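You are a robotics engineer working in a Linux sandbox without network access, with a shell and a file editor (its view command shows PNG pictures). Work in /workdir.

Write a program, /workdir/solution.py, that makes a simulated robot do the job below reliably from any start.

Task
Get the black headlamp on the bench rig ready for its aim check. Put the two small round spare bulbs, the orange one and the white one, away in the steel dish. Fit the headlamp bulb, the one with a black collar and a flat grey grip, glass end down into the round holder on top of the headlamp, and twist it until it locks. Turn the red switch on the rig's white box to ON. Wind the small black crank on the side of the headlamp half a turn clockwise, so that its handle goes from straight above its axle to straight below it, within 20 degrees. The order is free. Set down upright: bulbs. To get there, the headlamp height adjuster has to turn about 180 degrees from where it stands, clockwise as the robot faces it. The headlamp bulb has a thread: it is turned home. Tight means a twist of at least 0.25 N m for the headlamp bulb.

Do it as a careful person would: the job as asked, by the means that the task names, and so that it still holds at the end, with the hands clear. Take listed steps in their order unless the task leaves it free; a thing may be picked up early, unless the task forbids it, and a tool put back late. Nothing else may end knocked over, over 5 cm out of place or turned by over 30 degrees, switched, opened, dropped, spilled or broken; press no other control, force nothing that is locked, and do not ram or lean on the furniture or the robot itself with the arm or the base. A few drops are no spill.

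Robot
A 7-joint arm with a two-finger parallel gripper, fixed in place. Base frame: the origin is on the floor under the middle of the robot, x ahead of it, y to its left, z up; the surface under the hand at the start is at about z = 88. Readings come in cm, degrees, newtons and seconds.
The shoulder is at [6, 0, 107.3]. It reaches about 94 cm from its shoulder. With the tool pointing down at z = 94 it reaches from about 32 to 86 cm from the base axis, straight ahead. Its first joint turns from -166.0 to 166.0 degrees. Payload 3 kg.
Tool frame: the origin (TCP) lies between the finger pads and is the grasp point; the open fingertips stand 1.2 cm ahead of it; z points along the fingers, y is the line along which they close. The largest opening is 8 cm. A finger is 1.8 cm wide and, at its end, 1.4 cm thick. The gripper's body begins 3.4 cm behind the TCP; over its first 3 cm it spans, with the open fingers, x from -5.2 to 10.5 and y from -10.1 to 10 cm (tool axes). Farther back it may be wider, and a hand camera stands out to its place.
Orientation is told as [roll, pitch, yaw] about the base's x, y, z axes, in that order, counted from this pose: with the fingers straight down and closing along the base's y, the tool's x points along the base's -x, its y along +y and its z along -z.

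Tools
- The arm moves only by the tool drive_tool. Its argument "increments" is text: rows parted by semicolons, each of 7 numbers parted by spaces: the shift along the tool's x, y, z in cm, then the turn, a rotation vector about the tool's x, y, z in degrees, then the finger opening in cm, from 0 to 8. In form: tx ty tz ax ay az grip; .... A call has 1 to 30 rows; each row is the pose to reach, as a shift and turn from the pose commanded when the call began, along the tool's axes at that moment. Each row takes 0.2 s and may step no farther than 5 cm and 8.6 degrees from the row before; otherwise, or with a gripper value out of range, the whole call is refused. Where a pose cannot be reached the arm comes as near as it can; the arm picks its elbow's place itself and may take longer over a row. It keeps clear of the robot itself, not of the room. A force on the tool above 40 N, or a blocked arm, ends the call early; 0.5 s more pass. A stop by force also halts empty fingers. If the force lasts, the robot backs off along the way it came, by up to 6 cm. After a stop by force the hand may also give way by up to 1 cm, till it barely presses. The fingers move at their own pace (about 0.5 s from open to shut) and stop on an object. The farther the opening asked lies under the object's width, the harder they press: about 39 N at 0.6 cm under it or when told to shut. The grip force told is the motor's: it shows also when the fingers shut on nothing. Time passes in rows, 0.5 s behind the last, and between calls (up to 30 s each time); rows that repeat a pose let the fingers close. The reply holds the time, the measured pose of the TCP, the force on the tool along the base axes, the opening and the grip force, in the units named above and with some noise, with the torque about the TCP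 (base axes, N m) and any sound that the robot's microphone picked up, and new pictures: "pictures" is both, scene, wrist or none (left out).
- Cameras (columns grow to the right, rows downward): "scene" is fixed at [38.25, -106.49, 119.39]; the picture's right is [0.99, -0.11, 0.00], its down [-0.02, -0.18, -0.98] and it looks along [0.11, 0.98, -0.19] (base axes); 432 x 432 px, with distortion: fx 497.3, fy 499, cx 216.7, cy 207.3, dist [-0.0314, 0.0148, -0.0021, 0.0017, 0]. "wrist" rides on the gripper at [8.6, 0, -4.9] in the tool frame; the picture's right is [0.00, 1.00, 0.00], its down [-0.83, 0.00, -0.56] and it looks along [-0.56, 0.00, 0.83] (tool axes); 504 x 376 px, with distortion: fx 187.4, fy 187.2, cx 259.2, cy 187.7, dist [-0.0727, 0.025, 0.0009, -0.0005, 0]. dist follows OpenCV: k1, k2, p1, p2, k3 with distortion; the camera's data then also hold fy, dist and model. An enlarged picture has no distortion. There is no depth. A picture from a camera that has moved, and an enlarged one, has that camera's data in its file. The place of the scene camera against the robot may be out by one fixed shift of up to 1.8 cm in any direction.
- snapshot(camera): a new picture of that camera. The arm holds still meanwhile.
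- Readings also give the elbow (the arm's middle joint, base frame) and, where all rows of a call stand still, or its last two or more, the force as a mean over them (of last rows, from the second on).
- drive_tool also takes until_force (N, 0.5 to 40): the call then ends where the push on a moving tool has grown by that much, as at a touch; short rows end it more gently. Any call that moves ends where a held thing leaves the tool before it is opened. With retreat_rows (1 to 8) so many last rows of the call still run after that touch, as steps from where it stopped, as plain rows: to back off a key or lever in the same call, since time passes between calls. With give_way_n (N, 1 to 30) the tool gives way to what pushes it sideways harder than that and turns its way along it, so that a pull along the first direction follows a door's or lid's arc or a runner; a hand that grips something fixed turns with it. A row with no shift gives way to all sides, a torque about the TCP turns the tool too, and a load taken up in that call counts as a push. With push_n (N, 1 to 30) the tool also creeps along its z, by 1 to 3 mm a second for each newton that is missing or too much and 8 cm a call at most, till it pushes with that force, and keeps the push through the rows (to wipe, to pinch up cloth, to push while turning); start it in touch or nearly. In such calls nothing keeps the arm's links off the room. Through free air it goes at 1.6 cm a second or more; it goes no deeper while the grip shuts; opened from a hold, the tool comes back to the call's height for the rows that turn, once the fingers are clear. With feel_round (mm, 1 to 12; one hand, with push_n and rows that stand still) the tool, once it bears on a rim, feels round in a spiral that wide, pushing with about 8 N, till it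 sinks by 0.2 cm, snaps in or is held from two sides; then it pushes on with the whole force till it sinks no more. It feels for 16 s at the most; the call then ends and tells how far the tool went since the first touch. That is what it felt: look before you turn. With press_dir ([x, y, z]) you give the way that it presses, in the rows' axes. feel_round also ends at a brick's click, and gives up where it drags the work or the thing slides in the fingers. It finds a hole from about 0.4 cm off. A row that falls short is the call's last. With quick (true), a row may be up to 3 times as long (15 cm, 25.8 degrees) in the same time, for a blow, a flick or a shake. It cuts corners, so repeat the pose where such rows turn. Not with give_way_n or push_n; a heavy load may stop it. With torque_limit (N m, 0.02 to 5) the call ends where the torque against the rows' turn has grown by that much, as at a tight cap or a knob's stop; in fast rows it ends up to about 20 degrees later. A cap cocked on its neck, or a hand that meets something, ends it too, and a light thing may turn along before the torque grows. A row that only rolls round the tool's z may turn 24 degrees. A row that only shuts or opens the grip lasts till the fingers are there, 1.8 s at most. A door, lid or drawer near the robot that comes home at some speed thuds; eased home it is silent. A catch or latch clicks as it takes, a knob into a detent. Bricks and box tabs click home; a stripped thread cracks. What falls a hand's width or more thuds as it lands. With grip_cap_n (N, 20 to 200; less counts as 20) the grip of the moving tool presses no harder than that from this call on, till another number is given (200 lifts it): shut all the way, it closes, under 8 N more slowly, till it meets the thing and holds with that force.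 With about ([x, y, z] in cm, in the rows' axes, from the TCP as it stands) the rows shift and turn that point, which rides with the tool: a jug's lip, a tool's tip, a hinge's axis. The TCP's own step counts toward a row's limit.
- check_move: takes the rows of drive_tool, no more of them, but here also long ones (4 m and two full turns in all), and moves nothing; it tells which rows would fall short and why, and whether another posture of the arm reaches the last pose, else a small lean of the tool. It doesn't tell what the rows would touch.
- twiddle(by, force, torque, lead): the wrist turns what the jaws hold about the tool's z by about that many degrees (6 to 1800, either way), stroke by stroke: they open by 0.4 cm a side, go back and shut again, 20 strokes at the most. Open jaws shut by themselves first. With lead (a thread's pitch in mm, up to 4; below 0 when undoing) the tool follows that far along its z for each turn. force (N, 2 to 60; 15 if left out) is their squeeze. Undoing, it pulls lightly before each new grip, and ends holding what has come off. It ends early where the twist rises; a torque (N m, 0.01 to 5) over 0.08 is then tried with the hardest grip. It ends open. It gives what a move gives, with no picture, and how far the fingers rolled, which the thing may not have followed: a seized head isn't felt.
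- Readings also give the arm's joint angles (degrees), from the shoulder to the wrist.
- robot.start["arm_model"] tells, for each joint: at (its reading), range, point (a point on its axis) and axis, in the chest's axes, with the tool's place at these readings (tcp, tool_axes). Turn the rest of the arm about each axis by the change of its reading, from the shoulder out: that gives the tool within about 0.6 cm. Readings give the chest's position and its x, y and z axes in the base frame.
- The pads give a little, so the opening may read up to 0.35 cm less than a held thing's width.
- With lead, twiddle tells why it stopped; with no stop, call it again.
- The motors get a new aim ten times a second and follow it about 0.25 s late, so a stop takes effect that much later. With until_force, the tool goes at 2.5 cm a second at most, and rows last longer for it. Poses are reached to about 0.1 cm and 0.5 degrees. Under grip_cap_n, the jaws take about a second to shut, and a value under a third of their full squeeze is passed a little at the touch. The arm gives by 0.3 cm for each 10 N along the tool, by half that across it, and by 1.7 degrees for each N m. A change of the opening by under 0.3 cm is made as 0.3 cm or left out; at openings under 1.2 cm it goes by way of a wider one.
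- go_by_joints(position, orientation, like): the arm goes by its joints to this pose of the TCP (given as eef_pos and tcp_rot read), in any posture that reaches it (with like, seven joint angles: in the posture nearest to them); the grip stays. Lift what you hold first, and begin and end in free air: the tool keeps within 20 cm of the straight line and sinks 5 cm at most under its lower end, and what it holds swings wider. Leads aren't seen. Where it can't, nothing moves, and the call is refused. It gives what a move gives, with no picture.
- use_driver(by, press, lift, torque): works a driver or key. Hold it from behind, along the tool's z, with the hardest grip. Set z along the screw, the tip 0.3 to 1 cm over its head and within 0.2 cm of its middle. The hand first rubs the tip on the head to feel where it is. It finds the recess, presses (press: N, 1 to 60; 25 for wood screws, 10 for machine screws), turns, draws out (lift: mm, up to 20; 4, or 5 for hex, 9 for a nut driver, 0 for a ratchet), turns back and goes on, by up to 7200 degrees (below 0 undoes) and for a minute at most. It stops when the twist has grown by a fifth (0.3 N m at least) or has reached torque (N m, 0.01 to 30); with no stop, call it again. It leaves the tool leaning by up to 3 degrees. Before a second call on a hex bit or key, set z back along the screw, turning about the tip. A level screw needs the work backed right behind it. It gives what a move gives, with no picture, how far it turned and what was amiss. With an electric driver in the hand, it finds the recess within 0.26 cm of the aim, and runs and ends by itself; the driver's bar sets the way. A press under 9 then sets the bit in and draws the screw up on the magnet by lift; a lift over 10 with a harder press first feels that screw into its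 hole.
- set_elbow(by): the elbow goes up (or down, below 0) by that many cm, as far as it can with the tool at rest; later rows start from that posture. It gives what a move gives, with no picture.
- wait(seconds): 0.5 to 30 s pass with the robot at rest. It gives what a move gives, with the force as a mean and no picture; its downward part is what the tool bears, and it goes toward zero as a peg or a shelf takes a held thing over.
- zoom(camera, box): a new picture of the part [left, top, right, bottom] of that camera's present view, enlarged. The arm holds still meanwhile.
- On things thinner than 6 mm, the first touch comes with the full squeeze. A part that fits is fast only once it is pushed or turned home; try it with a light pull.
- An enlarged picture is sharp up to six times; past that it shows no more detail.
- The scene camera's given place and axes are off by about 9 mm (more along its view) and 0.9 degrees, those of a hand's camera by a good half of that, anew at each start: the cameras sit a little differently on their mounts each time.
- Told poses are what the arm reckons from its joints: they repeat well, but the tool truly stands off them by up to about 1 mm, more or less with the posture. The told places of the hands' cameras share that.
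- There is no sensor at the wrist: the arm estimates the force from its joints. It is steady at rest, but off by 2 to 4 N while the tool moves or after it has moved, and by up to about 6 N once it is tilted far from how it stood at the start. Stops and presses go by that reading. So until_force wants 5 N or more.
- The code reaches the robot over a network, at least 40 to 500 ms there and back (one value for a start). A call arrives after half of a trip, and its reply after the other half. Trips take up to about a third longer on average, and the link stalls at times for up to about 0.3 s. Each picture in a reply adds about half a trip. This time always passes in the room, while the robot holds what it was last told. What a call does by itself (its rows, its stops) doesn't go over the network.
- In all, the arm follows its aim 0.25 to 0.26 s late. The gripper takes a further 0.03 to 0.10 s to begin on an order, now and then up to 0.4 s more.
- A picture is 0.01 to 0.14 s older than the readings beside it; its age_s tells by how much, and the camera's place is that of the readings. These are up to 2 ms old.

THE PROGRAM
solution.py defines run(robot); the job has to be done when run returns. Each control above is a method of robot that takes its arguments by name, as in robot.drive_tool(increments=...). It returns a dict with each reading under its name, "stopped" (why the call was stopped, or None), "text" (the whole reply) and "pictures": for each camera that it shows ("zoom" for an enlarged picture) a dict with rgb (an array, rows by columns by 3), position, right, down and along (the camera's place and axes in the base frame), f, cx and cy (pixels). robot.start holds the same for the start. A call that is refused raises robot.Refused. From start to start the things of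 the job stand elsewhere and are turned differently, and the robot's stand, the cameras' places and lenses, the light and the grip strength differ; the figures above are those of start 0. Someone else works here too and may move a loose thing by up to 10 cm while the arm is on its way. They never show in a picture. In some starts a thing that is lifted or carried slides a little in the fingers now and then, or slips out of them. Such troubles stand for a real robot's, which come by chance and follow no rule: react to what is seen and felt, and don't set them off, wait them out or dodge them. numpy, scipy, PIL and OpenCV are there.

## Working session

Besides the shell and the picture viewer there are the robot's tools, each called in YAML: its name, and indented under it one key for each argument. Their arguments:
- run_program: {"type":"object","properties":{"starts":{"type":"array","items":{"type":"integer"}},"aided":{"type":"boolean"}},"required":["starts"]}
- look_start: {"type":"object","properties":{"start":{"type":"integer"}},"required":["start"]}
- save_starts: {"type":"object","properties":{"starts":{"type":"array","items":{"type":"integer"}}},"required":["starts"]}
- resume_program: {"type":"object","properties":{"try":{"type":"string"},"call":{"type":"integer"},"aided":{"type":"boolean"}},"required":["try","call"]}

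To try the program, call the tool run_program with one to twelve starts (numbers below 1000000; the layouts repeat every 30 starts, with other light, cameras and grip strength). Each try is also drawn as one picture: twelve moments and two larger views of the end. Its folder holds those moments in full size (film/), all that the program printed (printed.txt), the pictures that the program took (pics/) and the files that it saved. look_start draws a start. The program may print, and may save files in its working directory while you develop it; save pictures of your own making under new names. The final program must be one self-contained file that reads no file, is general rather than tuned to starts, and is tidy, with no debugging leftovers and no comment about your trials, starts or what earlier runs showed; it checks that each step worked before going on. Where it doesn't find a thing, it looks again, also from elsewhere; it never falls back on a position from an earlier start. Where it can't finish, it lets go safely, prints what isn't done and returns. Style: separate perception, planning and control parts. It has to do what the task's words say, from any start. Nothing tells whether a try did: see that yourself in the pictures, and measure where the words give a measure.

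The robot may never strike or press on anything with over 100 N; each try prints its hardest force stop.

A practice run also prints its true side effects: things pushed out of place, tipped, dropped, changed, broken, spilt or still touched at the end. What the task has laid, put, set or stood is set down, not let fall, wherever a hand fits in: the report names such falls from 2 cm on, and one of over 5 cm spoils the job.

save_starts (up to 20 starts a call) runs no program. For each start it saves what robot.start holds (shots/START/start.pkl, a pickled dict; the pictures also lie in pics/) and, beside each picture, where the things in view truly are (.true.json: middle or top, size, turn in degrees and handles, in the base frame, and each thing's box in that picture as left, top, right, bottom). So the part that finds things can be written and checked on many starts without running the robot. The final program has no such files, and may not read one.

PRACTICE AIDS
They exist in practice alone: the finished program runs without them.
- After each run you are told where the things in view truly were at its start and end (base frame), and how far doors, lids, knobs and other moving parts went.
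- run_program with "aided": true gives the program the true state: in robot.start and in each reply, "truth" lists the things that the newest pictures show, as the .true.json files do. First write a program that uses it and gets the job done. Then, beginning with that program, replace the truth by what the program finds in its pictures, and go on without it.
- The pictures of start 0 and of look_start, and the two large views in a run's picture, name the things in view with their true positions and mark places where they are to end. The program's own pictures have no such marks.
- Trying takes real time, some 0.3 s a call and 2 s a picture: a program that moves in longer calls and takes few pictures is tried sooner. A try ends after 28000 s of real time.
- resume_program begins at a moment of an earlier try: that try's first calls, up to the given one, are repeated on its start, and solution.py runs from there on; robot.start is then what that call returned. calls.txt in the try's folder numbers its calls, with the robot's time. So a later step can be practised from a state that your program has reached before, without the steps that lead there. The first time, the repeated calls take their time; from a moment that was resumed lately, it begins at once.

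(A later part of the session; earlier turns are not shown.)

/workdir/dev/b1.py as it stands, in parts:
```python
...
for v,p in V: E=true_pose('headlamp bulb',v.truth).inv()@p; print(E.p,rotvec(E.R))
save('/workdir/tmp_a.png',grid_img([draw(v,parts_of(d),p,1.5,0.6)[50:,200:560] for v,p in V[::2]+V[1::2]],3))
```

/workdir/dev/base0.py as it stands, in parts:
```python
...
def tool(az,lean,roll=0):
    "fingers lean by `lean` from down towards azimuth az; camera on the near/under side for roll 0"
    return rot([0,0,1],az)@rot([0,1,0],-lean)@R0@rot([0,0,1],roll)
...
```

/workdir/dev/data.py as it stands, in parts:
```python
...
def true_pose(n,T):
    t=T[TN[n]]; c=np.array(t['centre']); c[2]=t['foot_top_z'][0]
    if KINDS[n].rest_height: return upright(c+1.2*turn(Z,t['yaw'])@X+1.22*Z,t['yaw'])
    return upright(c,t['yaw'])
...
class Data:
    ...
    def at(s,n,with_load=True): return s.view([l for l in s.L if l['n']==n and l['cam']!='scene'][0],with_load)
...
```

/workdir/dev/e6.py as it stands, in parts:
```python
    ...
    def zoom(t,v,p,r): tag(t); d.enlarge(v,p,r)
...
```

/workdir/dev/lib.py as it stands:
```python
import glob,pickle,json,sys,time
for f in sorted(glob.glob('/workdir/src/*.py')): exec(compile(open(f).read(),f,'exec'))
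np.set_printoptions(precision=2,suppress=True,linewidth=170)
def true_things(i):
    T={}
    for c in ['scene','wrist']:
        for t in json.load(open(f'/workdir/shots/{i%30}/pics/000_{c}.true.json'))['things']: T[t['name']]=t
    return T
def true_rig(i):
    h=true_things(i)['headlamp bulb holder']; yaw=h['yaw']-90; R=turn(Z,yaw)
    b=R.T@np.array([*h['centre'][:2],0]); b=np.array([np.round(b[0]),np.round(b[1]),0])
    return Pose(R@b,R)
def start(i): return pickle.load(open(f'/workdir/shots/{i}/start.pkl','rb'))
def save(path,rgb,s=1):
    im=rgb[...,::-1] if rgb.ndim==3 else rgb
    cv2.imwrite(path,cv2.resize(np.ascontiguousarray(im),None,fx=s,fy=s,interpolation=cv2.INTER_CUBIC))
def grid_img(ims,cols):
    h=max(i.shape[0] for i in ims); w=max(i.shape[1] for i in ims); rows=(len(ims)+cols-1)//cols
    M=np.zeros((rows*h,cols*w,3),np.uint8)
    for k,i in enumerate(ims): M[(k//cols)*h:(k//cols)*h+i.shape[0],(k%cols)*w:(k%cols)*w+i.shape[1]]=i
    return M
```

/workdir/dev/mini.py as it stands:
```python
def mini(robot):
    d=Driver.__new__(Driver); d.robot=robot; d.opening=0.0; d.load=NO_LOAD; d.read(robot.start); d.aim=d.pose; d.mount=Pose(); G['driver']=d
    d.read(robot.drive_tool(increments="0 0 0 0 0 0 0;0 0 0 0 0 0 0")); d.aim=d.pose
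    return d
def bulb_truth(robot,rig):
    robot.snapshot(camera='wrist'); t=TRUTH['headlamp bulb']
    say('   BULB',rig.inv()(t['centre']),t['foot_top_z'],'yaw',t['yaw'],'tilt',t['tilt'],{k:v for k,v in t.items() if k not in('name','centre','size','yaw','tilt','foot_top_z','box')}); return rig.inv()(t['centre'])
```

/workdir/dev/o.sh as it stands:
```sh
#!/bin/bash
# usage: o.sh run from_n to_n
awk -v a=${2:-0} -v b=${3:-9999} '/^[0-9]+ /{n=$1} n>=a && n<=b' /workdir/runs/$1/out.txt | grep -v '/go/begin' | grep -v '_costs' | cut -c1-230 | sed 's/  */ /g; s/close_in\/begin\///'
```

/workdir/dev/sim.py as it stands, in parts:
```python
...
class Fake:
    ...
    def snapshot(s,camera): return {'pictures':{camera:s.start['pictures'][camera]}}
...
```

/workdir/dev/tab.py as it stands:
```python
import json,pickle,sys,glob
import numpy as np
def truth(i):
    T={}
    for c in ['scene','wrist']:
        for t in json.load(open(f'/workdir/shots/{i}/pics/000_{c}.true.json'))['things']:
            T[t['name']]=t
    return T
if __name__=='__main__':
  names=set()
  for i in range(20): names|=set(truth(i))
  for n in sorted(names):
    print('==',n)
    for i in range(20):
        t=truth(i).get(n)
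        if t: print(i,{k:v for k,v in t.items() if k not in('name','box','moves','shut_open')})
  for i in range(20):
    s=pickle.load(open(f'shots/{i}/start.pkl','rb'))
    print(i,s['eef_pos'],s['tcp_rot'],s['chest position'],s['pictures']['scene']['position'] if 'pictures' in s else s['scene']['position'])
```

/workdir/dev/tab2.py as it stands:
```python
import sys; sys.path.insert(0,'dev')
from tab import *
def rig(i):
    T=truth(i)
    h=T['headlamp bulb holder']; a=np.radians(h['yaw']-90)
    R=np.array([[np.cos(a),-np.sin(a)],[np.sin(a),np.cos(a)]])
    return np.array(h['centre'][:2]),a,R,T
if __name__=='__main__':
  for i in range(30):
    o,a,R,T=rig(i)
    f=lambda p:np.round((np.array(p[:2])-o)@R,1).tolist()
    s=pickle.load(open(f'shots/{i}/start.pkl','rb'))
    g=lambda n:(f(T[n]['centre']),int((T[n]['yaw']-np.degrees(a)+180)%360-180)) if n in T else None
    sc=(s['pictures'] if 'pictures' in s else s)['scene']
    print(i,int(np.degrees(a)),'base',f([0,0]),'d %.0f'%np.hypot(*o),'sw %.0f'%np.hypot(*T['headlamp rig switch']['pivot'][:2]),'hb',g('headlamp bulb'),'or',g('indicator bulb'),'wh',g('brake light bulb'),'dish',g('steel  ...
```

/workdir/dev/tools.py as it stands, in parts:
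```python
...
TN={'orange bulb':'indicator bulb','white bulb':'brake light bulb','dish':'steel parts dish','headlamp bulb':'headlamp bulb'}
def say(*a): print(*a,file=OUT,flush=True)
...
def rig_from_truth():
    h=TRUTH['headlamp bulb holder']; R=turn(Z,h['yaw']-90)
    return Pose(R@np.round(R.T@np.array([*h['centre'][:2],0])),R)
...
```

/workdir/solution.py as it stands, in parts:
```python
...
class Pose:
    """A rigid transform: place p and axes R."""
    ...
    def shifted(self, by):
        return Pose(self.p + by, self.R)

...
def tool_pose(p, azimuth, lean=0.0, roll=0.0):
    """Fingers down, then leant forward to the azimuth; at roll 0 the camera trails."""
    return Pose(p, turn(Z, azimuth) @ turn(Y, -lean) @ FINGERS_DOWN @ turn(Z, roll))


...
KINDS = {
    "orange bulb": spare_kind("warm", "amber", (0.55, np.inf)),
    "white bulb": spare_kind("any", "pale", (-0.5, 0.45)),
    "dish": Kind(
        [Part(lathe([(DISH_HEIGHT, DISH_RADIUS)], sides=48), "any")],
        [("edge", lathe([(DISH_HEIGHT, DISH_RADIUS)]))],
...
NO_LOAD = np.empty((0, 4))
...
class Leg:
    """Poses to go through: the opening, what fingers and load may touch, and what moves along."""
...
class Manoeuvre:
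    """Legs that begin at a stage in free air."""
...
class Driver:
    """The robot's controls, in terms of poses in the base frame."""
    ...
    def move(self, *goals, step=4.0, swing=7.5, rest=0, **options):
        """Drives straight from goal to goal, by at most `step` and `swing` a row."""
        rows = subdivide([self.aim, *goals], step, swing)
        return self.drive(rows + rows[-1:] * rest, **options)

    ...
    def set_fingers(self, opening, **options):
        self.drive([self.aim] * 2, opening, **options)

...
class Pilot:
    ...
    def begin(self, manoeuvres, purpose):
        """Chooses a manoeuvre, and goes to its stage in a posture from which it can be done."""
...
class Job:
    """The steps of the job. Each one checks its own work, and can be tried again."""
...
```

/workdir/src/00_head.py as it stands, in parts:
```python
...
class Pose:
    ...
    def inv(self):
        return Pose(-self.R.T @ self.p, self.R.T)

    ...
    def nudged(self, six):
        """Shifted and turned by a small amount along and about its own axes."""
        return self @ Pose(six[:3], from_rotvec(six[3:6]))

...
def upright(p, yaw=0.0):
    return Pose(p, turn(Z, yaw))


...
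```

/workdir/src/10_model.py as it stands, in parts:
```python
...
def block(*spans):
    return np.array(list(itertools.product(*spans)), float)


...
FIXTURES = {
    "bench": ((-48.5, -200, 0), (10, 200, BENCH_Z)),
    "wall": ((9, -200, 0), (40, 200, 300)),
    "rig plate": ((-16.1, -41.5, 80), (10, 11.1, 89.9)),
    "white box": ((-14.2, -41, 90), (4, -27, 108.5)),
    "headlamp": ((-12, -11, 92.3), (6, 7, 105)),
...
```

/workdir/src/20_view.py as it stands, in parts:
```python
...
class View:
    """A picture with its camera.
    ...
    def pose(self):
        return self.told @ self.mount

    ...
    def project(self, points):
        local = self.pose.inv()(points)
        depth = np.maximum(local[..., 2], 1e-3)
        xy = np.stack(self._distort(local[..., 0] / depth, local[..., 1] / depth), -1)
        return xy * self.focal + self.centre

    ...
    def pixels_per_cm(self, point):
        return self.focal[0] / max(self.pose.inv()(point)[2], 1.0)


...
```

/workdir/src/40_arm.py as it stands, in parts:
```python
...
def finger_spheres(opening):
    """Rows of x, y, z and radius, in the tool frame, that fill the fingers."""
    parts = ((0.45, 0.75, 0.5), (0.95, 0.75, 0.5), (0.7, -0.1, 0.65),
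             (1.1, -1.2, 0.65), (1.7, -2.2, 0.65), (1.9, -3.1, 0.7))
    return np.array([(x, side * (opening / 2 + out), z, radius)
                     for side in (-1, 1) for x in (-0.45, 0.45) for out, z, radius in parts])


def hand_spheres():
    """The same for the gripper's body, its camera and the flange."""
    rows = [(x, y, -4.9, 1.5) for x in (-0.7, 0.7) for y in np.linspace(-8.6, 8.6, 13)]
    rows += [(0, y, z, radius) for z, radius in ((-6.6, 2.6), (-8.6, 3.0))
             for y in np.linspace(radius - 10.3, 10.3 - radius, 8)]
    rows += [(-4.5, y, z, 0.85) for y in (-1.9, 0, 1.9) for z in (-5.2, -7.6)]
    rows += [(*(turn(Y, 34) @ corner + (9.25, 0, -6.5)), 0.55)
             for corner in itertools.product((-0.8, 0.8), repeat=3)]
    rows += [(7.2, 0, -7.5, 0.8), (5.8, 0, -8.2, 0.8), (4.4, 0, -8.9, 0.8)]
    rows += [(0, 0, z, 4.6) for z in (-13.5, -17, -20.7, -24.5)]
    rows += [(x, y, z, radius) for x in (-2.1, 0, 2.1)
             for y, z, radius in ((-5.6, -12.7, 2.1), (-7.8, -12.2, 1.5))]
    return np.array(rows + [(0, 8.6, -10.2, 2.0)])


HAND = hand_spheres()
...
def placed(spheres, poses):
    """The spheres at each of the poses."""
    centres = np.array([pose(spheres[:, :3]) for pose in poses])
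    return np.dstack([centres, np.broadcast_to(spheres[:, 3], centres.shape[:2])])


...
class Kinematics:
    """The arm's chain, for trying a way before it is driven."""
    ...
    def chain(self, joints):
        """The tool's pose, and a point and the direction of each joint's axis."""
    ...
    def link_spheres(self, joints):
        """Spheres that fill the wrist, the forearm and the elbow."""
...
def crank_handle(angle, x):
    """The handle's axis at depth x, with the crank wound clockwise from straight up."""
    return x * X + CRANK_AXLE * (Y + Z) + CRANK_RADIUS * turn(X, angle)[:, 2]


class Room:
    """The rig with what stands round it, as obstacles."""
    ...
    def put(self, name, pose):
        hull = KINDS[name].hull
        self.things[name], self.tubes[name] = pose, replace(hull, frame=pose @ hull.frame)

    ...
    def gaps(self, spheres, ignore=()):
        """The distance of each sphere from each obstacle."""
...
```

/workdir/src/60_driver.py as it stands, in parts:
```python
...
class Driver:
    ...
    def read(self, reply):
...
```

```bash
cd /workdir && dev/o.sh 010_start5 63 99 | head -40; python3 dev/tab2.py 2>/dev/null | head -32
```

```text
64 162s put_away/set_down dr [-37.41 -31.11 90.9 ] az-151 l0 F [-1. -0. 2.] T [-0.2 -0.08 0.08] g 2.35 15.7 stopped in row 12: the force on the tool changed by as much as was asked; the commanded pose now lies on the row's lin
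65 163s put_away/set_down/release/set_fingers dr [-37.42 -31.11 90.89] az-151 l0 F [-1. -0. 2.] T [-0.2 -0.09 0.08] g 3.46 0.0
66 165s put_away/set_down dr [-37.39 -31.33 94.65] az-150 l0 F [-0. 1. -1.] T [-0.27 -0.16 -0.03] g 3.46 0.1
 recognise orange bulb [0.33] 
 recognise orange bulb [0.3, 0.33, 0.14, 0.38, 0.14, 0.19] 
 NOTE orange bulb None None 
DONE None 0.0 -0.0
 plan ['close_in', 'begin'] c10.3 cl0.8
69 174s put_away/travel dr [-19.12 16.98 98.31] az93 l34 F [-7. -3. 2.] T [-0.05 -0.69 0.04] g 3.46 0.0
 recognise white bulb [0.61] 
 NOTE white bulb [-18.76 17.61 89.22] 102 err [ 0.05 -0.06 0. ] 1 tilt 0
71 177s put_away/take/reach/set_fingers dr [-19.14 17. 98.29] az93 l34 F [-4. -1. 1.] T [-0.27 -0.5 0.03] g 3.96 0.1
72 178s put_away/take/reach dr [-19.05 16.89 98.02] az93 l34 F [-4. 0. 1.] T [-0.35 -0.57 -0.04] g 3.96 0.0 stopped in row 3: the force on the tool changed by as much as was asked; the commanded pose now lies on the row's line
73 181s put_away/take/reach/back_out dr [-19.06 16.91 98.1 ] az94 l33 F [-5. -0. -6.] T [-0.12 -0.43 0.12] g 3.96 0.1
FAILED the hand met something on its way in
Traceback (most recent call last):
 File "solution.py", line 1608, in run
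 try: (globals().get('go_') or _run)(robot)
 ~~~~~~~~~~~~~~~~~~~~~~~~~~~~~~^^^^^^^
 File "solution.py", line 1620, in go_
 try: say('DONE',f(),now('headlamp rig switch'),now('headlamp height adjuster'))
 ~^^
 File "solution.py", line 1619, in <lambda>
 for f in [job.fit_bulb,lambda:job.put_away('orange bulb'),lambda:job.put_away('white bulb'),job.turn_switch,job.wind_crank]:
 ~~~~~~~~~~~~^^^^^^^^^^^^^^
 File "solution.py", line 1476, in put_away
 self.take(name, plan, 2 * GLOBE_RADIUS, GENTLE_GRIP)
 ~~~~~~~~~^^^^^^^^^^^^^^^^^^^^^^^^^^^^^^^^^^^^^^^^^^^
 File "solution.py", line 1438, in take
 self.reach(plan)
 ~~~~~~~~~~^^^^^^
 File "solution.py", line 1424, in reach
 raise Failed("the hand met something on its way in")
<run_path>.Failed: the hand met something on its way in

0 0 base [-82.0, 15.0] d 83 sw 84 hb ([-32.0, -5.0], -90) or ([-46.8, 17.7], 111) wh ([-17.7, 13.1], 85) dish [-33.1, -19.2] tcp [-33.2, -6.1] cam [-43.8, -91.5] 497
1 45 base [-77.0, -5.0] d 77 sw 69 hb None or ([-20.5, -6.4], -95) wh ([-11.8, 13.8], -25) dish [-29.2, -21.0] tcp [-49.6, -34.7] cam [-59.8, -83.4] 496
2 45 base [-82.0, 5.0] d 82 sw 78 hb ([-32.0, -4.9], -90) or ([-36.3, 1.1], -90) wh ([-38.6, 26.3], 90) dish [-33.9, -22.7] tcp [-37.8, -15.0] cam [-67.5, -76.6] 422
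3 45 base [-82.0, 10.0] d 83 sw 81 hb ([-32.0, -5.0], -90) or ([-35.4, 30.9], 15) wh ([-29.6, 17.2], 45) dish [-32.5, -15.7] tcp [-43.6, 4.8] cam [-54.2, -76.8] 485
4 0 base [-82.0, 5.0] d 82 sw 78 hb ([-32.0, -5.0], -90) or ([-41.1, -12.1], 132) wh ([-41.0, 29.9], 30) dish [-40.4, -30.3] tcp [-40.6, 14.2] cam [-61.0, -82.9] 453
5 0 base [-72.0, -50.0] d 88 sw 60 hb None or ([-40.2, 19.3], -168) wh ([-18.4, 16.5], 101) dish [-39.3, -32.3] tcp [-27.0, -35.1] cam [-90.9, 40.8] 406
6 0 base [-82.0, 5.0] d 82 sw 78 hb ([-32.0, -5.0], -90) or ([-38.3, -8.5], -70) wh ([-31.2, 18.0], 90) dish [-25.0, -23.2] tcp [-33.8, -13.7] cam [-75.8, -66.4] 415
7 45 base [-87.0, 10.0] d 88 sw 85 hb ([-32.0, -4.9], -90) or ([-45.7, 12.6], 50) wh ([-9.0, 17.5], -180) dish [-37.8, -32.1] tcp [-40.7, -1.7] cam [-82.9, -75.4] 512
8 45 base [-82.0, -0.0] d 82 sw 76 hb None or ([-44.0, 14.3], -104) wh ([-22.8, 16.2], -20) dish [-28.4, -22.1] tcp [-44.9, -32.8] cam [-81.7, -76.1] 388
9 45 base [-82.0, 10.0] d 83 sw 81 hb None or ([-41.6, 27.4], -40) wh ([-26.0, 24.8], 146) dish [-24.8, -21.8] tcp [-46.4, 31.6] cam [-57.2, -79.1] 453
10 45 base [-82.0, 10.0] d 83 sw 81 hb None or ([-41.3, -11.5], -54) wh ([-24.7, -4.5], -88) dish [-40.6, -27.4] tcp [-29.6, 21.0] cam [-39.1, -82.4] 454
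11 45 base [-77.0, 10.0] d 78 sw 77 hb ([-32.0, -5.0], -90) or ([-31.9, -14.4], 153) wh ([-21.2, 16.5], -91) dish [-24.6, -34.8] tcp [-36.1, -16.8] cam [-67.8, -112.3] 573
12 -45 base [-82.0, 15.0] d 83 sw 84 hb None or ([-37.8, -12.5], 39) wh ([-40.9, 35.9], 15) dish [-32.7, -29.2] tcp [-55.6, -21.2] cam [-94.2, -100.6] 548
13 45 base [-77.0, 15.1] d 78 sw 80 hb ([-32.0, -4.9], -90) or ([-27.4, -10.5], -141) wh ([-39.2, 7.6], -131) dish [-29.1, -24.3] tcp [-44.5, -4.9] cam [-70.4, -78.0] 430
14 45 base [-82.0, 20.0] d 84 sw 87 hb None or ([-39.2, 25.2], -83) wh ([-45.5, 34.7], 160) dish [-33.4, -32.5] tcp [-27.4, 14.3] cam [-54.2, -87.5] 491
15 -270 base [-77.0, 15.0] d 78 sw 80 hb ([-32.0, -5.0], -90) or ([-31.8, -12.4], 11) wh ([-44.7, -0.2], 108) dish [-27.9, -31.3] tcp [-33.7, 10.9] cam [-125.5, -137.7] 573
16 45 base [-87.0, 5.0] d 87 sw 83 hb None or ([-41.1, 6.4], -119) wh ([-27.6, 22.3], -65) dish [-39.6, -32.1] tcp [-49.1, -30.1] cam [-59.2, -80.0] 440
17 0 base [-87.0, -5.0] d 87 sw 79 hb ([-32.0, -5.0], -90) or ([-37.9, 15.9], -66) wh ([-16.5, 13.9], -48) dish [-25.8, -26.3] tcp [-50.3, 5.9] cam [-83.7, 54.0] 480
18 45 base [-87.0, 15.0] d 88 sw 88 hb None or ([-39.2, -4.2], -100) wh ([-29.6, 12.9], 95) dish [-35.1, -38.2] tcp [-56.2, -6.4] cam [-34.5, -89.8] 471
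19 45 base [-77.0, 10.0] d 78 sw 77 hb None or ([-42.6, 25.9], -104) wh ([-30.9, 38.1], 41) dish [-32.9, -28.5] tcp [-55.3, -25.6] cam [-25.9, -79.6] 416
20 -45 base [-87.0, 5.0] d 87 sw 83 hb None or ([-25.9, -9.1], -102) wh ([-46.5, 21.1], 112) dish [-25.5, -23.4] tcp [-60.5, -28.6] cam [-45.1, -87.2] 466
21 45 base [-82.0, -0.0] d 82 sw 76 hb None or ([-18.8, 3.4], 143) wh ([-29.4, 13.4], -14) dish [-41.9, -20.4] tcp [-37.5, 19.9] cam [-38.9, -83.1] 488
22 0 base [-87.0, -5.0] d 87 sw 79 hb ([-32.0, -5.0], -90) or ([-21.2, -6.6], -124) wh ([-32.0, 7.6], -48) dish [-35.7, -39.2] tcp [-36.5, -19.8] cam [-72.6, 50.5] 458
23 45 base [-82.0, 5.0] d 82 sw 78 hb None or ([-44.8, 28.8], -22) wh ([-37.7, 9.4], -96) dish [-39.7, -35.9] tcp [-49.1, 23.4] cam [-40.8, -97.4] 550
24 45 base [-82.0, 20.0] d 84 sw 87 hb ([-32.0, -4.9], -90) or ([-31.0, 20.6], -48) wh ([-42.1, 6.2], -141) dish [-27.7, -25.2] tcp [-42.6, -13.0] cam [-80.4, -67.1] 376
25 45 base [-82.0, 10.0] d 83 sw 81 hb None or ([-42.9, 18.6], 94) wh ([-7.8, 13.5], -81) dish [-33.9, -37.3] tcp [-33.7, 25.8] cam [-110.6, -89.0] 573
26 45 base [-77.0, 15.1] d 78 sw 80 hb ([-32.0, -4.9], -90) or ([-30.9, 21.8], -57) wh ([-33.4, 12.6], 130) dish [-23.6, -27.7] tcp [-35.9, 2.7] cam [-38.3, -81.2] 517
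27 45 base [-87.0, -5.0] d 87 sw 79 hb ([-32.0, -5.0], -90) or ([-38.2, 22.1], -158) wh ([-40.2, 35.1], 151) dish [-36.3, -23.7] tcp [-37.0, -18.4] cam [-19.7, -85.4] 417
28 45 base [-82.0, -20.0] d 84 sw 69 hb None or ([-22.4, -3.2], -40) wh ([-45.5, -0.6], -21) dish [-25.0, -34.5] tcp [-45.5, -36.5] cam [-13.4, -131.8] 573
29 45 base [-77.0, 10.0] d 78 sw 77 hb ([-32.0, -5.0], -90) or ([-42.9, 9.5], 41) wh ([-26.0, 4.5], 168) dish [-39.1, -26.4] tcp [-44.7, -15.2] cam [-44.0, -90.6] 520
```

```bash
cd /workdir && ls runs/010_start5/film runs/010_start5/pics | head -60; cat > dev/v7.py <<'EOF'
exec(open('/workdir/dev/data.py').read())
D=Data('010_start5'); v=D.at(70)
sp=placed(np.vstack([HAND,finger_spheres(4)]),[v.tool])[0]
for k,g in D.room.gaps(sp).items():
    if g.min()<4: j=g.argmin(); print(k,g.min(),D.rig.inv()(sp[j,:3]),v.tool.inv()(sp[j,:3]))
EOF
python3 dev/v7.py
```

```text
runs/010_start5/film:
00_0s.png
01_14s.png
02_28s.png
03_39s.png
04_58s.png
05_81s.png
06_92s.png
07_109s.png
08_123s.png
09_137s.png
10_158s.png
11_181s.png

runs/010_start5/pics:
000_scene.json
000_scene.png
000_wrist.json
000_wrist.png
002_wrist.json
002_wrist.png
005_wrist.json
005_wrist.png
007_wrist.json
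007_wrist.png
010_wrist.json
010_wrist.png
013_wrist.json
013_wrist.png
015_wrist.json
015_wrist.png
018_wrist.json
018_wrist.png
020_wrist.json
020_wrist.png
024_wrist.json
024_wrist.png
028_zoom.json
028_zoom.png
031_zoom.json
031_zoom.png
033_zoom.json
033_zoom.png
042_zoom.json
042_zoom.png
051_zoom.json
051_zoom.png
052_wrist.json
052_wrist.png
056_zoom.json
056_zoom.png
057_wrist.json
057_wrist.png
073_zoom.json
073_zoom.png
081_zoom.json
081_zoom.png
085_zoom.json
085_zoom.png
086_wrist.json
headlamp 3.511087683068274 [-13.43  12.95 107.23] [-0.  -7.3 -8.6]
blue box 0.5402894886650721 [-18.78  18.31 105.34] [-4.5 -1.9 -5.2]
blue controls 1.8402894886650727 [-18.78  18.31 105.34] [-4.5 -1.9 -5.2]
```

View /workdir/runs/010_start5/film.png

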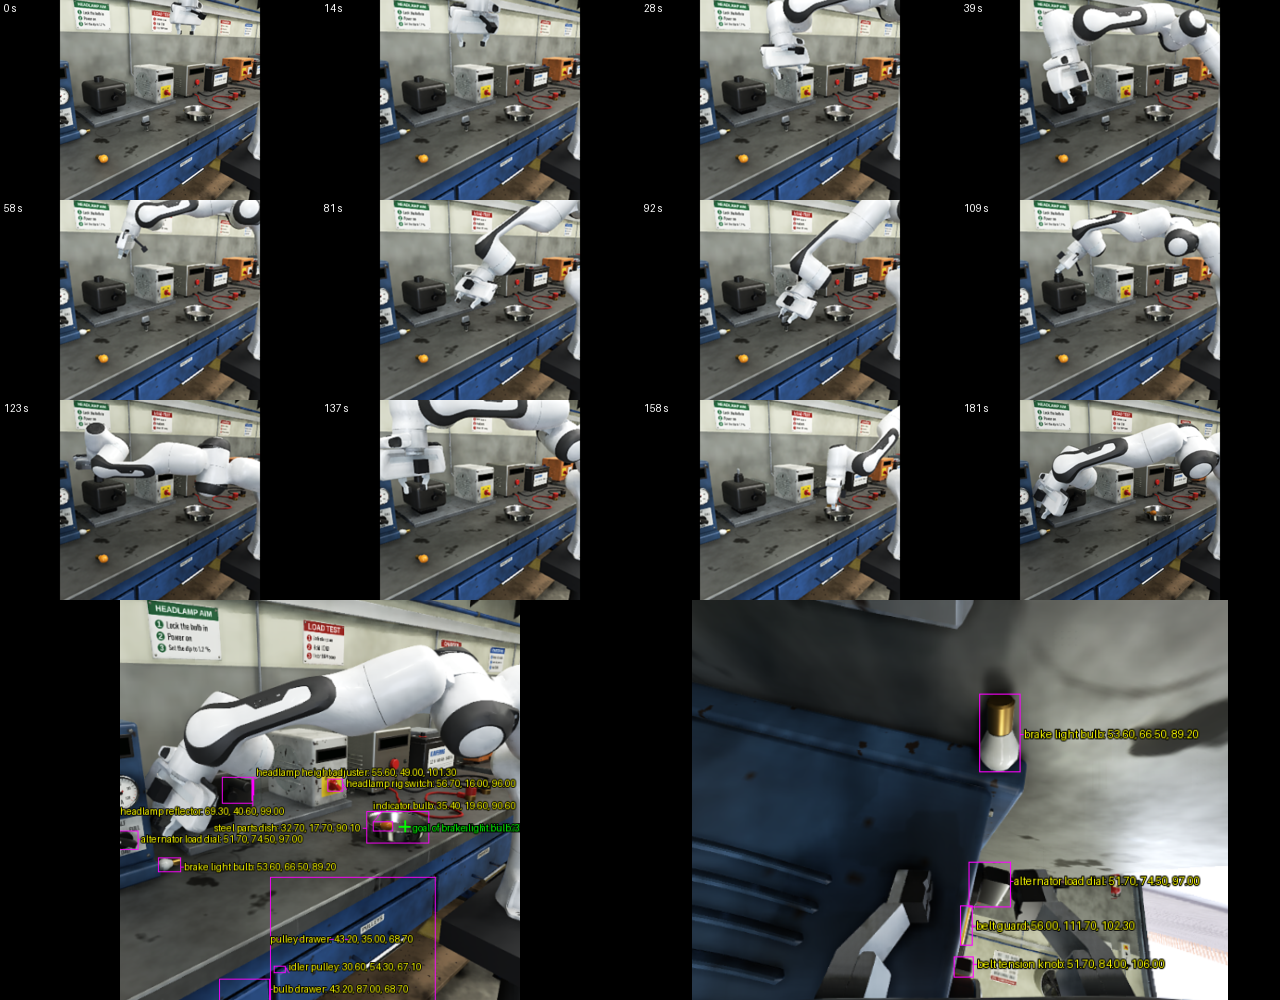

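```bash
cd /workdir && cat > dev/e9.py <<'EOF'
def go_(robot):
    d=Driver.__new__(Driver); d.robot=robot; d.opening=4.0; d.load=NO_LOAD; d.read(robot.start); d.aim=d.pose; d.mount=Pose(); G['driver']=d
    rig=Pose((72,50,0)); G['room']=type('R',(),{'rig':rig})
    say(d.joints.tolist()); say(robot.start['text'])
    robot.zoom(camera='scene',box=[0,130,170,300])
    a=d.aim
    for v in (-Y,Y*0,-X,Z):
        d.move(a.shifted(0.6*v),step=0.2,rest=2); say(d.joints.tolist())
EOF
cat src/*.py dev/tools.py dev/mini.py dev/e9.py > solution.py
```

```text
(no output)
```

resume_program:
  try: "010_start5"
  call: 71
  aided: true

```text
start 5: the program ran to its end; ended at 186 s after 5 calls; force stops 0; side effects: none; picture: runs/012_start5/film.png
truly, at the start (base frame, cm): indicator bulb middle [31.8, 69.3, 89.2], turned -168.0 degrees; steel parts dish middle [32.7, 17.7, 90.1], turned 88.0 degrees; brake light bulb middle [53.6, 66.5, 89.2], turned 101.0 degrees; headlamp bulb holder middle [72.0, 50.0, 106.4], turned 90.0 degrees; headlamp rig switch middle [56.7, 16.0, 96.0], turned to 0.0 degrees (shut 0.0, open 90.0); headlamp height adjuster middle [55.6, 49.0, 101.3], turned to -0.0 degrees (shut 0.0, open 360.0); battery load tester load 10 s button middle [57.2, -13.0, 98.0], slid to -0.0 (shut 0.0, open 0.6)
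truly, at the end (base frame, cm): indicator bulb middle [35.4, 19.6, 90.6], turned -153.0 degrees; steel parts dish middle [32.7, 17.7, 90.1], turned 89.0 degrees; brake light bulb middle [53.6, 66.5, 89.2], turned 101.0 degrees; headlamp rig switch middle [56.7, 16.0, 96.0], turned to 0.0 degrees (shut 0.0, open 90.0); headlamp height adjuster middle [55.6, 49.0, 101.3], turned to -0.0 degrees (shut 0.0, open 360.0); alternator load dial middle [51.7, 74.5, 97.0], turned to 0.0 degrees (shut 0.0, open 120.0); belt tension knob middle [51.7, 84.0, 106.0], turned to -0.0 degrees (shut 0.0, open 90.0); headlamp reflector middle [69.3, 40.6, 99.0], turned to -0.0 degrees (shut 0.0, open 360.0); bulb drawer middle [43.2, 87.0, 68.7], slid to 0.0 (shut 0.0, open 40.0); idler pulley middle [30.6, 54.3, 67.1], turned -91.0 degrees; belt guard middle [56.0, 111.7, 102.3], turned to 0.0 degrees (shut 0.0, open 100.0)
truly, parts that move: headlamp rig switch turns from 0 (shut) to 90 (open) degrees: 0 at the start, 0 to 0 on the way, 0 at the end; headlamp height adjuster turns from 0 (shut) to 360 (open) degrees: -0 at the start, -0 to -0 on the way, -0 at the end; battery load tester load 10 s button slides from 0 (shut) to 6 (open) mm: -0 at the start, -0 to -0 on the way, -0 at the end; headlamp reflector turns from 0 (shut) to 360 (open) degrees: -0 at the start, -0 to -0 on the way, -0 at the end; alternator load dial turns from 0 (shut) to 120 (open) degrees: 0 at the start, 0 to 0 on the way, 0 at the end; pulley drawer slides from 0 (shut) to 400 (open) mm: 0 at the start, 0 to 0 on the way, 0 at the end; bulb drawer slides from 0 (shut) to 400 (open) mm: 0 at the start, 0 to 0 on the way, 0 at the end; screwdriver drawer slides from 0 (shut) to 400 (open) mm: 0 at the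 start, 0 to 0 on the way, 0 at the end
```

```bash
cd /workdir && cat runs/012_start5/out.txt | cut -c1-250; cat > dev/v7.py <<'EOF'
exec(open('/workdir/dev/data.py').read())
import ast
q=np.array(ast.literal_eval(open('/workdir/runs/012_start5/out.txt').read().split('\n')[1]))
K=Kinematics(start(5)); room=Room(true_rig(5),K.shoulder); room.put('headlamp bulb',room.rig@upright((0,0,105.2)))
sp=K.link_spheres(q); print(room.rig.inv()(sp[:,:3])); tool,pts,ax=K.chain(q); print(room.rig.inv()(pts),ax)
for k,g in room.gaps(sp).items():
    if g.min()<8: j=g.argmin(); print(k,g.min(),j)
L=pickle.load(open('/workdir/runs/012_start5/log.pkl','rb')); l=L[-1]; v=View(dict(l['pic'],rgb=cv2.imdecode(l['pic']['rgb'],1)))
im=cv2.resize(v.rgb,None,fx=2,fy=2)
for s in np.vstack([sp,placed(HAND,[tool])[0]]):
    uv=v.project(s[:3])*2; cv2.circle(im,tuple(uv.astype(int).tolist()),int(s[3]*v.pixels_per_cm(s[:3])*2),(0,255,0),1)
save('/workdir/tmp_a.png',np.hstack([cv2.resize(v.rgb,None,fx=2,fy=2),im]))
EOF
python3 dev/v7.py
```

```text
0 177s __init__ st [53.05 67.12 98.27] az93 l34 F [-4. -1.  1.] T [-0.27 -0.5   0.03] g 3.96 0.1
[87.2, 53.0, -47.8, 77.5, 69.2, 42.3, -79.0]
time_s: 176.6
eef_pos: [53.05, 67.12, 98.27]
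tcp_rot: [-16.0, -30.2, 101.0]
ft_force: [-4.4, -1.0, 0.8]
mean force: [-4.46, -0.85, 1.04]
ft_torque: [-0.27, -0.5, 0.03]
finger_gap: 3.96
finger_force: 0.1
joint angles: [87.2, 53.0, -47.8, 77.5, 69.2, 42.3, -79.0]
elbow: [13.5, 28.2, 121.9]
joints allow a turn about the tool's z of: [190.0, -190.0]
chest position: [-0.03, -0.0, 107.32]
chest axes: [[1.0, 0.0, 0.0001], [0.0, 1.0, 0.0], [-0.0001, 0.0, 1.0]]
2 179s  dr [-18.78  16.41  98.19] az92 l34 F [0. 1. 0.] T [-0.35  0.01  0.12] g 3.96 0.0
[87.5, 52.2, -47.8, 79.1, 69.3, 41.7, -79.5]
3 181s  dr [-18.76  16.93  98.29] az92 l34 F [-1. -5.  1.] T [ 0.11 -0.11  0.09] g 3.96 0.0
[87.1, 52.6, -47.4, 78.1, 69.4, 41.4, -79.2]
4 183s  dr [-19.36  17.05  98.23] az92 l34 F [ 0.  0. -1.] T [-0.13 -0.05  0.12] g 3.96 0.2
[88.7, 53.1, -49.2, 78.6, 70.2, 42.3, -78.8]
5 186s  dr [-18.92  17.09  98.66] az93 l34 F [-5. -2. -4.] T [-0.23 -0.41  0.08] g 3.96 0.0
[88.1, 53.3, -49.2, 77.7, 69.8, 42.6, -78.7]
[[-30.47   3.76 112.25]
 [-32.15   7.71 114.4 ]
 [-33.61  11.17 116.28]
 [-38.39   8.64 119.  ]
 [-41.9    5.4  120.65]
 [-45.25  -0.5  121.54]
 [-47.25  -7.28 121.27]
 [-53.26 -11.53 124.41]
 [-58.52 -21.76 121.91]
 [-65.08 -30.86 121.76]]
[[-66.02 -50.   107.32]
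 [-66.02 -50.   107.32]
 [-64.78 -24.8  126.33]
 [-58.52 -21.76 121.91]
 [-30.75   4.41 112.61]
 [-30.75   4.41 112.61]
 [-20.76  11.91 106.61]] [[ 0.    0.    1.  ]
 [-1.    0.05  0.  ]
 [ 0.04  0.8   0.6 ]
 [-0.65  0.48 -0.59]
 [ 0.75  0.53 -0.39]
 [-0.35  0.82  0.45]
 [ 0.18  0.53 -0.83]]
robot 5.963215822456265 9
handle 7.678197956560371 0
```

View /workdir/tmp_a.png

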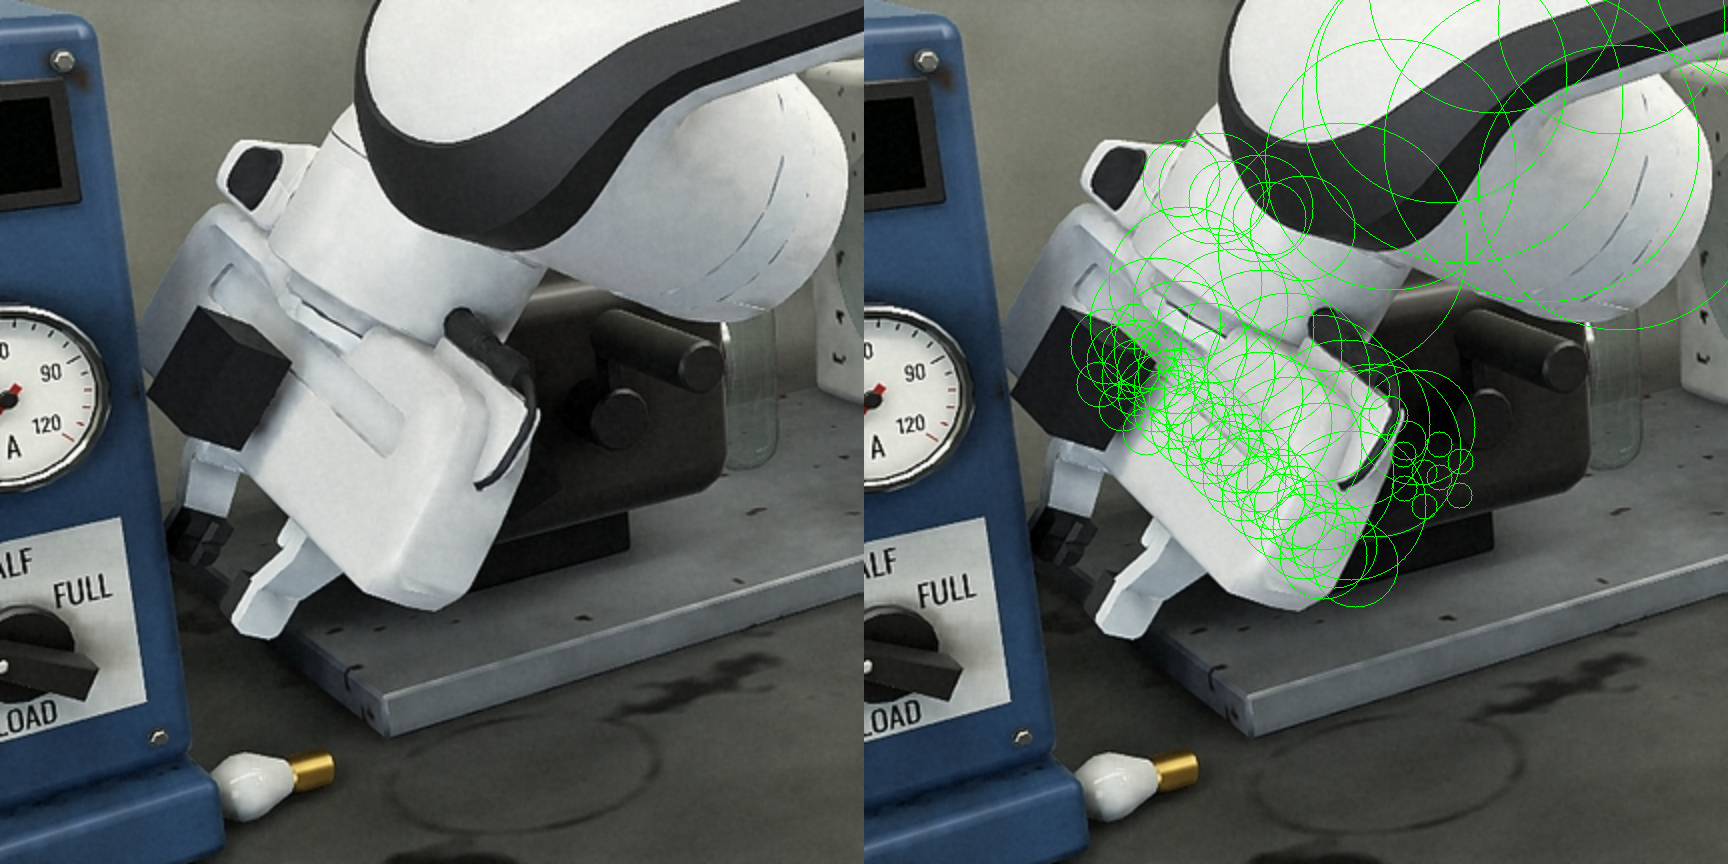

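```bash
cd /workdir && cat > dev/v7.py <<'EOF'
exec(open('/workdir/dev/data.py').read())
L=pickle.load(open('/workdir/runs/012_start5/log.pkl','rb')); l=L[-1]; v=View(dict(l['pic'],rgb=cv2.imdecode(l['pic']['rgb'],1))); tool=Pose(*l['tool']); rig=true_rig(5)
# camera correction from globe, crank handle end, finger tip
P=np.array([true_pose('white bulb',l['truth']).p, rig(crank_handle(0,-22.1)), rig([-16.1,11.1,89.9])]); U=np.array([[250,786],[703,365],[385,698]])/2
def res(c):
    v.mount=Pose().nudged(c); return np.append((v.project(P)-U).ravel(),c*[.5,.5,.5,.5,.5,.5])
c=least_squares(res,np.zeros(6)).x; print(c,res(c))
S=4; im=cv2.resize(np.clip(255*(v.rgb/255.)**0.6,0,255).astype(np.uint8),None,fx=S,fy=S,interpolation=cv2.INTER_CUBIC)
def wire(C,col):
    for a,b in itertools.combinations(range(8),2):
        if bin(a^b).count('1')==1: cv2.line(im,*[tuple(((v.project(C[k])+.5)*S).astype(int).tolist()) for k in (a,b)],col,1,cv2.LINE_AA)
obs={(0,0,0):(212,307),(0,0,1):(148,392),(0,1,1):None,(1,1,0):(290,362)}
wire(tool(block((-5.2,-2.9),(-2.1,2.1),(-8.5,-4.3))),(0,255,0))
wire(tool(block((-0.9,0.9),(2,3.4),(-0.6,1.2))),(255,0,0)); wire(tool(block((-0.9,0.9),(-2,-3.4),(-0.6,1.2))),(255,0,0))
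wire(rig(block(*zip(*FIXTURES['blue box']))),(255,255,0))
print(tool.R, rig.inv()(v.pose.p))
save('/workdir/tmp_a.png',im[400:1700,:1100])
EOF
python3 dev/v7.py
```

```text
[ 0.06  0.41 -0.31 -0.06  1.48  0.7 ] [-0.36  0.16 -0.06  0.11  0.45 -0.28  0.03  0.2  -0.16 -0.03  0.74  0.35]
[[ 0.16 -0.97  0.18]
 [-0.85 -0.05  0.53]
 [-0.5  -0.24 -0.83]] [-91.28  41.08 125.31]
```

View /workdir/tmp_a.png

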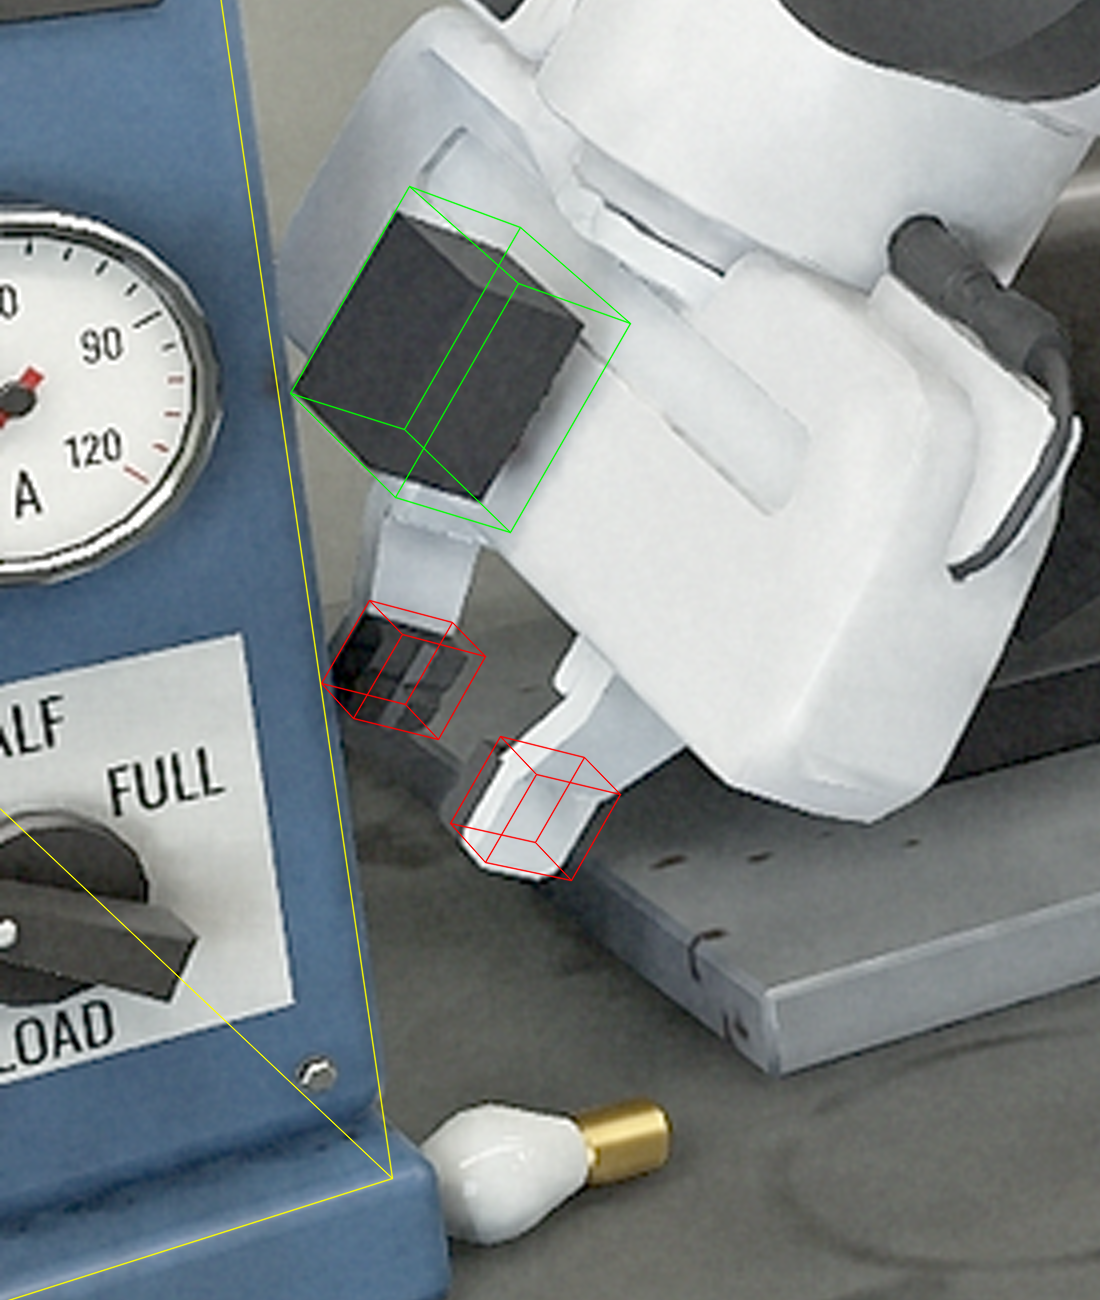

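```bash
cd /workdir && cat dev/k3.py dev/k4.py; python3 - <<'EOF'
s=open('/workdir/src/40_arm.py').read()
s=s.replace("""    rows += [(-4.5, y, z, 0.85) for y in (-1.9, 0, 1.9) for z in (-5.2, -7.6)]
""","""    rows += [(-4.9, y, z, 0.4) for y in np.linspace(-1.85, 1.85, 5) for z in (-4.55, -6.2, -7.8)]
""")
open('/workdir/src/40_arm.py','w').write(s)
EOF
cat > dev/e10.py <<'EOF'
def go_(robot):
    d=Driver(robot); 
    if 'headlamp bulb holder' not in TRUTH: robot.snapshot(camera='scene')
    rig=rig_from_truth(); job=Job(d,Kinematics(robot.start),rig); pl=job.planner; room=job.room
    for n in KINDS:
        if TN[n] in TRUTH: room.put(n,true_pose(n))
    room.put('headlamp bulb',rig@upright((-32,-5,88)))
    d.set_fingers(1.0)
    def probe(tag,p,az,lean,way,dist,obst,roll=0):
        P=rig@tool_pose(p,az,lean,roll); end=P.shifted(rig.R@way*dist)
        try: job.pilot.begin([Manoeuvre(P.shifted(up*Z+rig.R@(-out*X)),[Leg([P],1.0)],0.1*(up+out)) for up,out in((0,0),(3,0),(6,0),(6,6),(10,6))],tag)
        except Failed as e: say('SKIP',tag,e); return
        st=d.aim; d.move(P,step=0.5,until_force=10)
        if d.stopped: say('EARLY',tag); d.move(st,step=1); return
        d.move(end,step=0.15,until_force=7)
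        sp=placed(np.vstack([HAND,finger_spheres(d.gap)]),[d.pose])[0]; g={k:(round(float(v.min()),2),d.pose.inv()(sp[v.argmin(),:3]).round(1).tolist()) for k,v in room.gaps(sp).items() if v.min()<1.2}
        say('PROBE',tag,bool(d.stopped),rig.inv()(d.pose.p),g)
        d.move(P,step=0.5); d.move(st,step=1)
    probe('tip-box side hi',(-16,16.5,110),90,45,Y,2.8,0)
    probe('block-box side hi',(-16,13.2,108),90,0,Y,2.0,0)
    probe('block-box side lean20',(-16,14.8,104),90,20,Y,2.2,0)
    probe('block-box side lean20 deep',(-9,14.8,108),90,20,Y,2.2,0)
    probe('tip-blue plate',(-18.5,16.3,90.6),90,35,Y,2.5,0)
    probe('tip-rig plate',(-15,13.5,90.0),90,0,-Y,2.2,0)
    probe('body-headlamp',(-15,13,94),90,0,-Y,3.6,0)
EOF
cat src/*.py dev/tools.py dev/mini.py dev/e10.py > solution.py
```

```text
exec(open('/workdir/dev/lib.py').read())
from scipy.optimize import differential_evolution
FX={"bench": ((-48.5, -200, 0), (10, 200, 88)),"wall": ((9, -200, 0), (40, 200, 300)),
    "rig plate": ((-16.1, -41.5, 80), (10, 11.1, 89.9)),"white box": ((-14.2, -41, 80), (10, -27, 108.5)),
    "headlamp": ((-12, -11, 92.3), (7, 7.0, 105)),"holder":((-2.2,-2.2,100),(2.2,2.2,107.7)),"hub":((-15,-2.3,97.7),(-12,0.3,103.8)),"handle":((-22,-2.1,101.7),(-12,0.1,103.9)),
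    "blue plate": ((-20, 19.3, 80), (10, 100, 90.4)),"blue box": ((-19, 19.7, 80), (10, 100, 118)),
    "blue controls": ((-22.3, 21, 93.5), (-18, 100, 110.5))}
LO=np.array([v[0] for v in FX.values()],float); HI=np.array([v[1] for v in FX.values()],float)
def hand(op):
    H=hand_spheres(op); H=H[~np.all(np.isclose(H[:,:3],[9.3,0,-6.0]),1)]
    C=np.array([9.25,0,-6.5])+np.array(list(itertools.product([-.9,.9],repeat=3)))@turn(Y,34).T
    ex=[(x,-6.5,-12.7,1.9) for x in(-2,2)]+[(x,-7.7,-12.2,1.4) for x in(-2.2,0,2.2)]
    return np.vstack([H,np.column_stack([C,np.full(8,.35)]),ex])
def gaps(R,p,H):
    c=np.einsum('mij,nj->mni',R,H[:,:3])+p[:,None]
    b=np.maximum(LO[:,None,None]-c,c-HI[:,None,None]); d=np.linalg.norm(np.maximum(b,0),axis=-1)+np.minimum(b.max(-1),0)-H[:,3]
    d[0,:,:24]+=0.8
    return d
def Rs(az,lean,side):
    return Rotation.from_euler('ZYX',np.column_stack([az,-lean,side]),degrees=True).as_matrix()@FINGERS_DOWN
def search(target,op,box,azr):
    H=hand(op)
    def mk(v):
        R=Rs(*v[:3]); return R,target-np.einsum('mij,jm->mi',R,v[3:6])
    def f(v): return -gaps(*mk(v),H).min((0,2))
    r=differential_evolution(f,[azr,(-85,85),(-30,30),*box],vectorized=True,updating='deferred',popsize=15,maxiter=60,seed=1,polish=False,tol=1e-4)
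    d=gaps(*mk(r.x[:,None]),H)[:,0]; o=np.argsort(d.min(1))[:3]
    return round(-r.fun,2),r.x.round(1),[(list(FX)[k],H[d[k].argmin(),:3].round(0).tolist()) for k in o]
if __name__=='__main__':
  for i in [5,7,25,1,0,17]:
    rig=true_rig(i); t=true_things(i)['brake light bulb']; u=turn(Z,t['yaw'])@X; g=rig.inv()(np.array(t['centre'])+1.2*u); g[2]=89.25
    print(i,g,int(wrap(t['yaw']-heading(rig.R[:,0]))))
    for azr in [(-45,45),(45,135),(-135,-45),(135,225)]:
        for op,ym in [(3.6,.3),(8,2.5)]:
            r=search(g,op,[(-.45,.45),(-ym,ym),(-.2,.8)],azr)
            if r[0]>-1.5: print('  grasp',op,*r)
exec(open('/workdir/dev/k3.py').read().split("if __name__")[0])
for i in [7,25]:
    rig=true_rig(i); t=true_things(i)['brake light bulb']; u=rig.R.T@turn(Z,t['yaw'])@X; g=rig.inv()(np.array(t['centre']))+1.2*u; g[2]=89.25
    print(i,g,u)
    for name,tg in [('behind45',g+[.9,0,.9]),('top',g+[0,0,1.25]),('neck',g-1.8*u+[.8,0,0]),('base',g-3*u+[.75,0,-.3]),('basetop',g-3*u+[0,0,.3])]:
      for azr in [(45,135)]:
        for op,yb in [(8,(-4.01,-4)),(8,(-5.4,-4)),(0,(-1,1))]:
            r=search(tg,op,[(-.7,.7),yb,(1.1,1.2)],azr)
            if r[0]>-1.5: print(' ',name,op,*r)
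```

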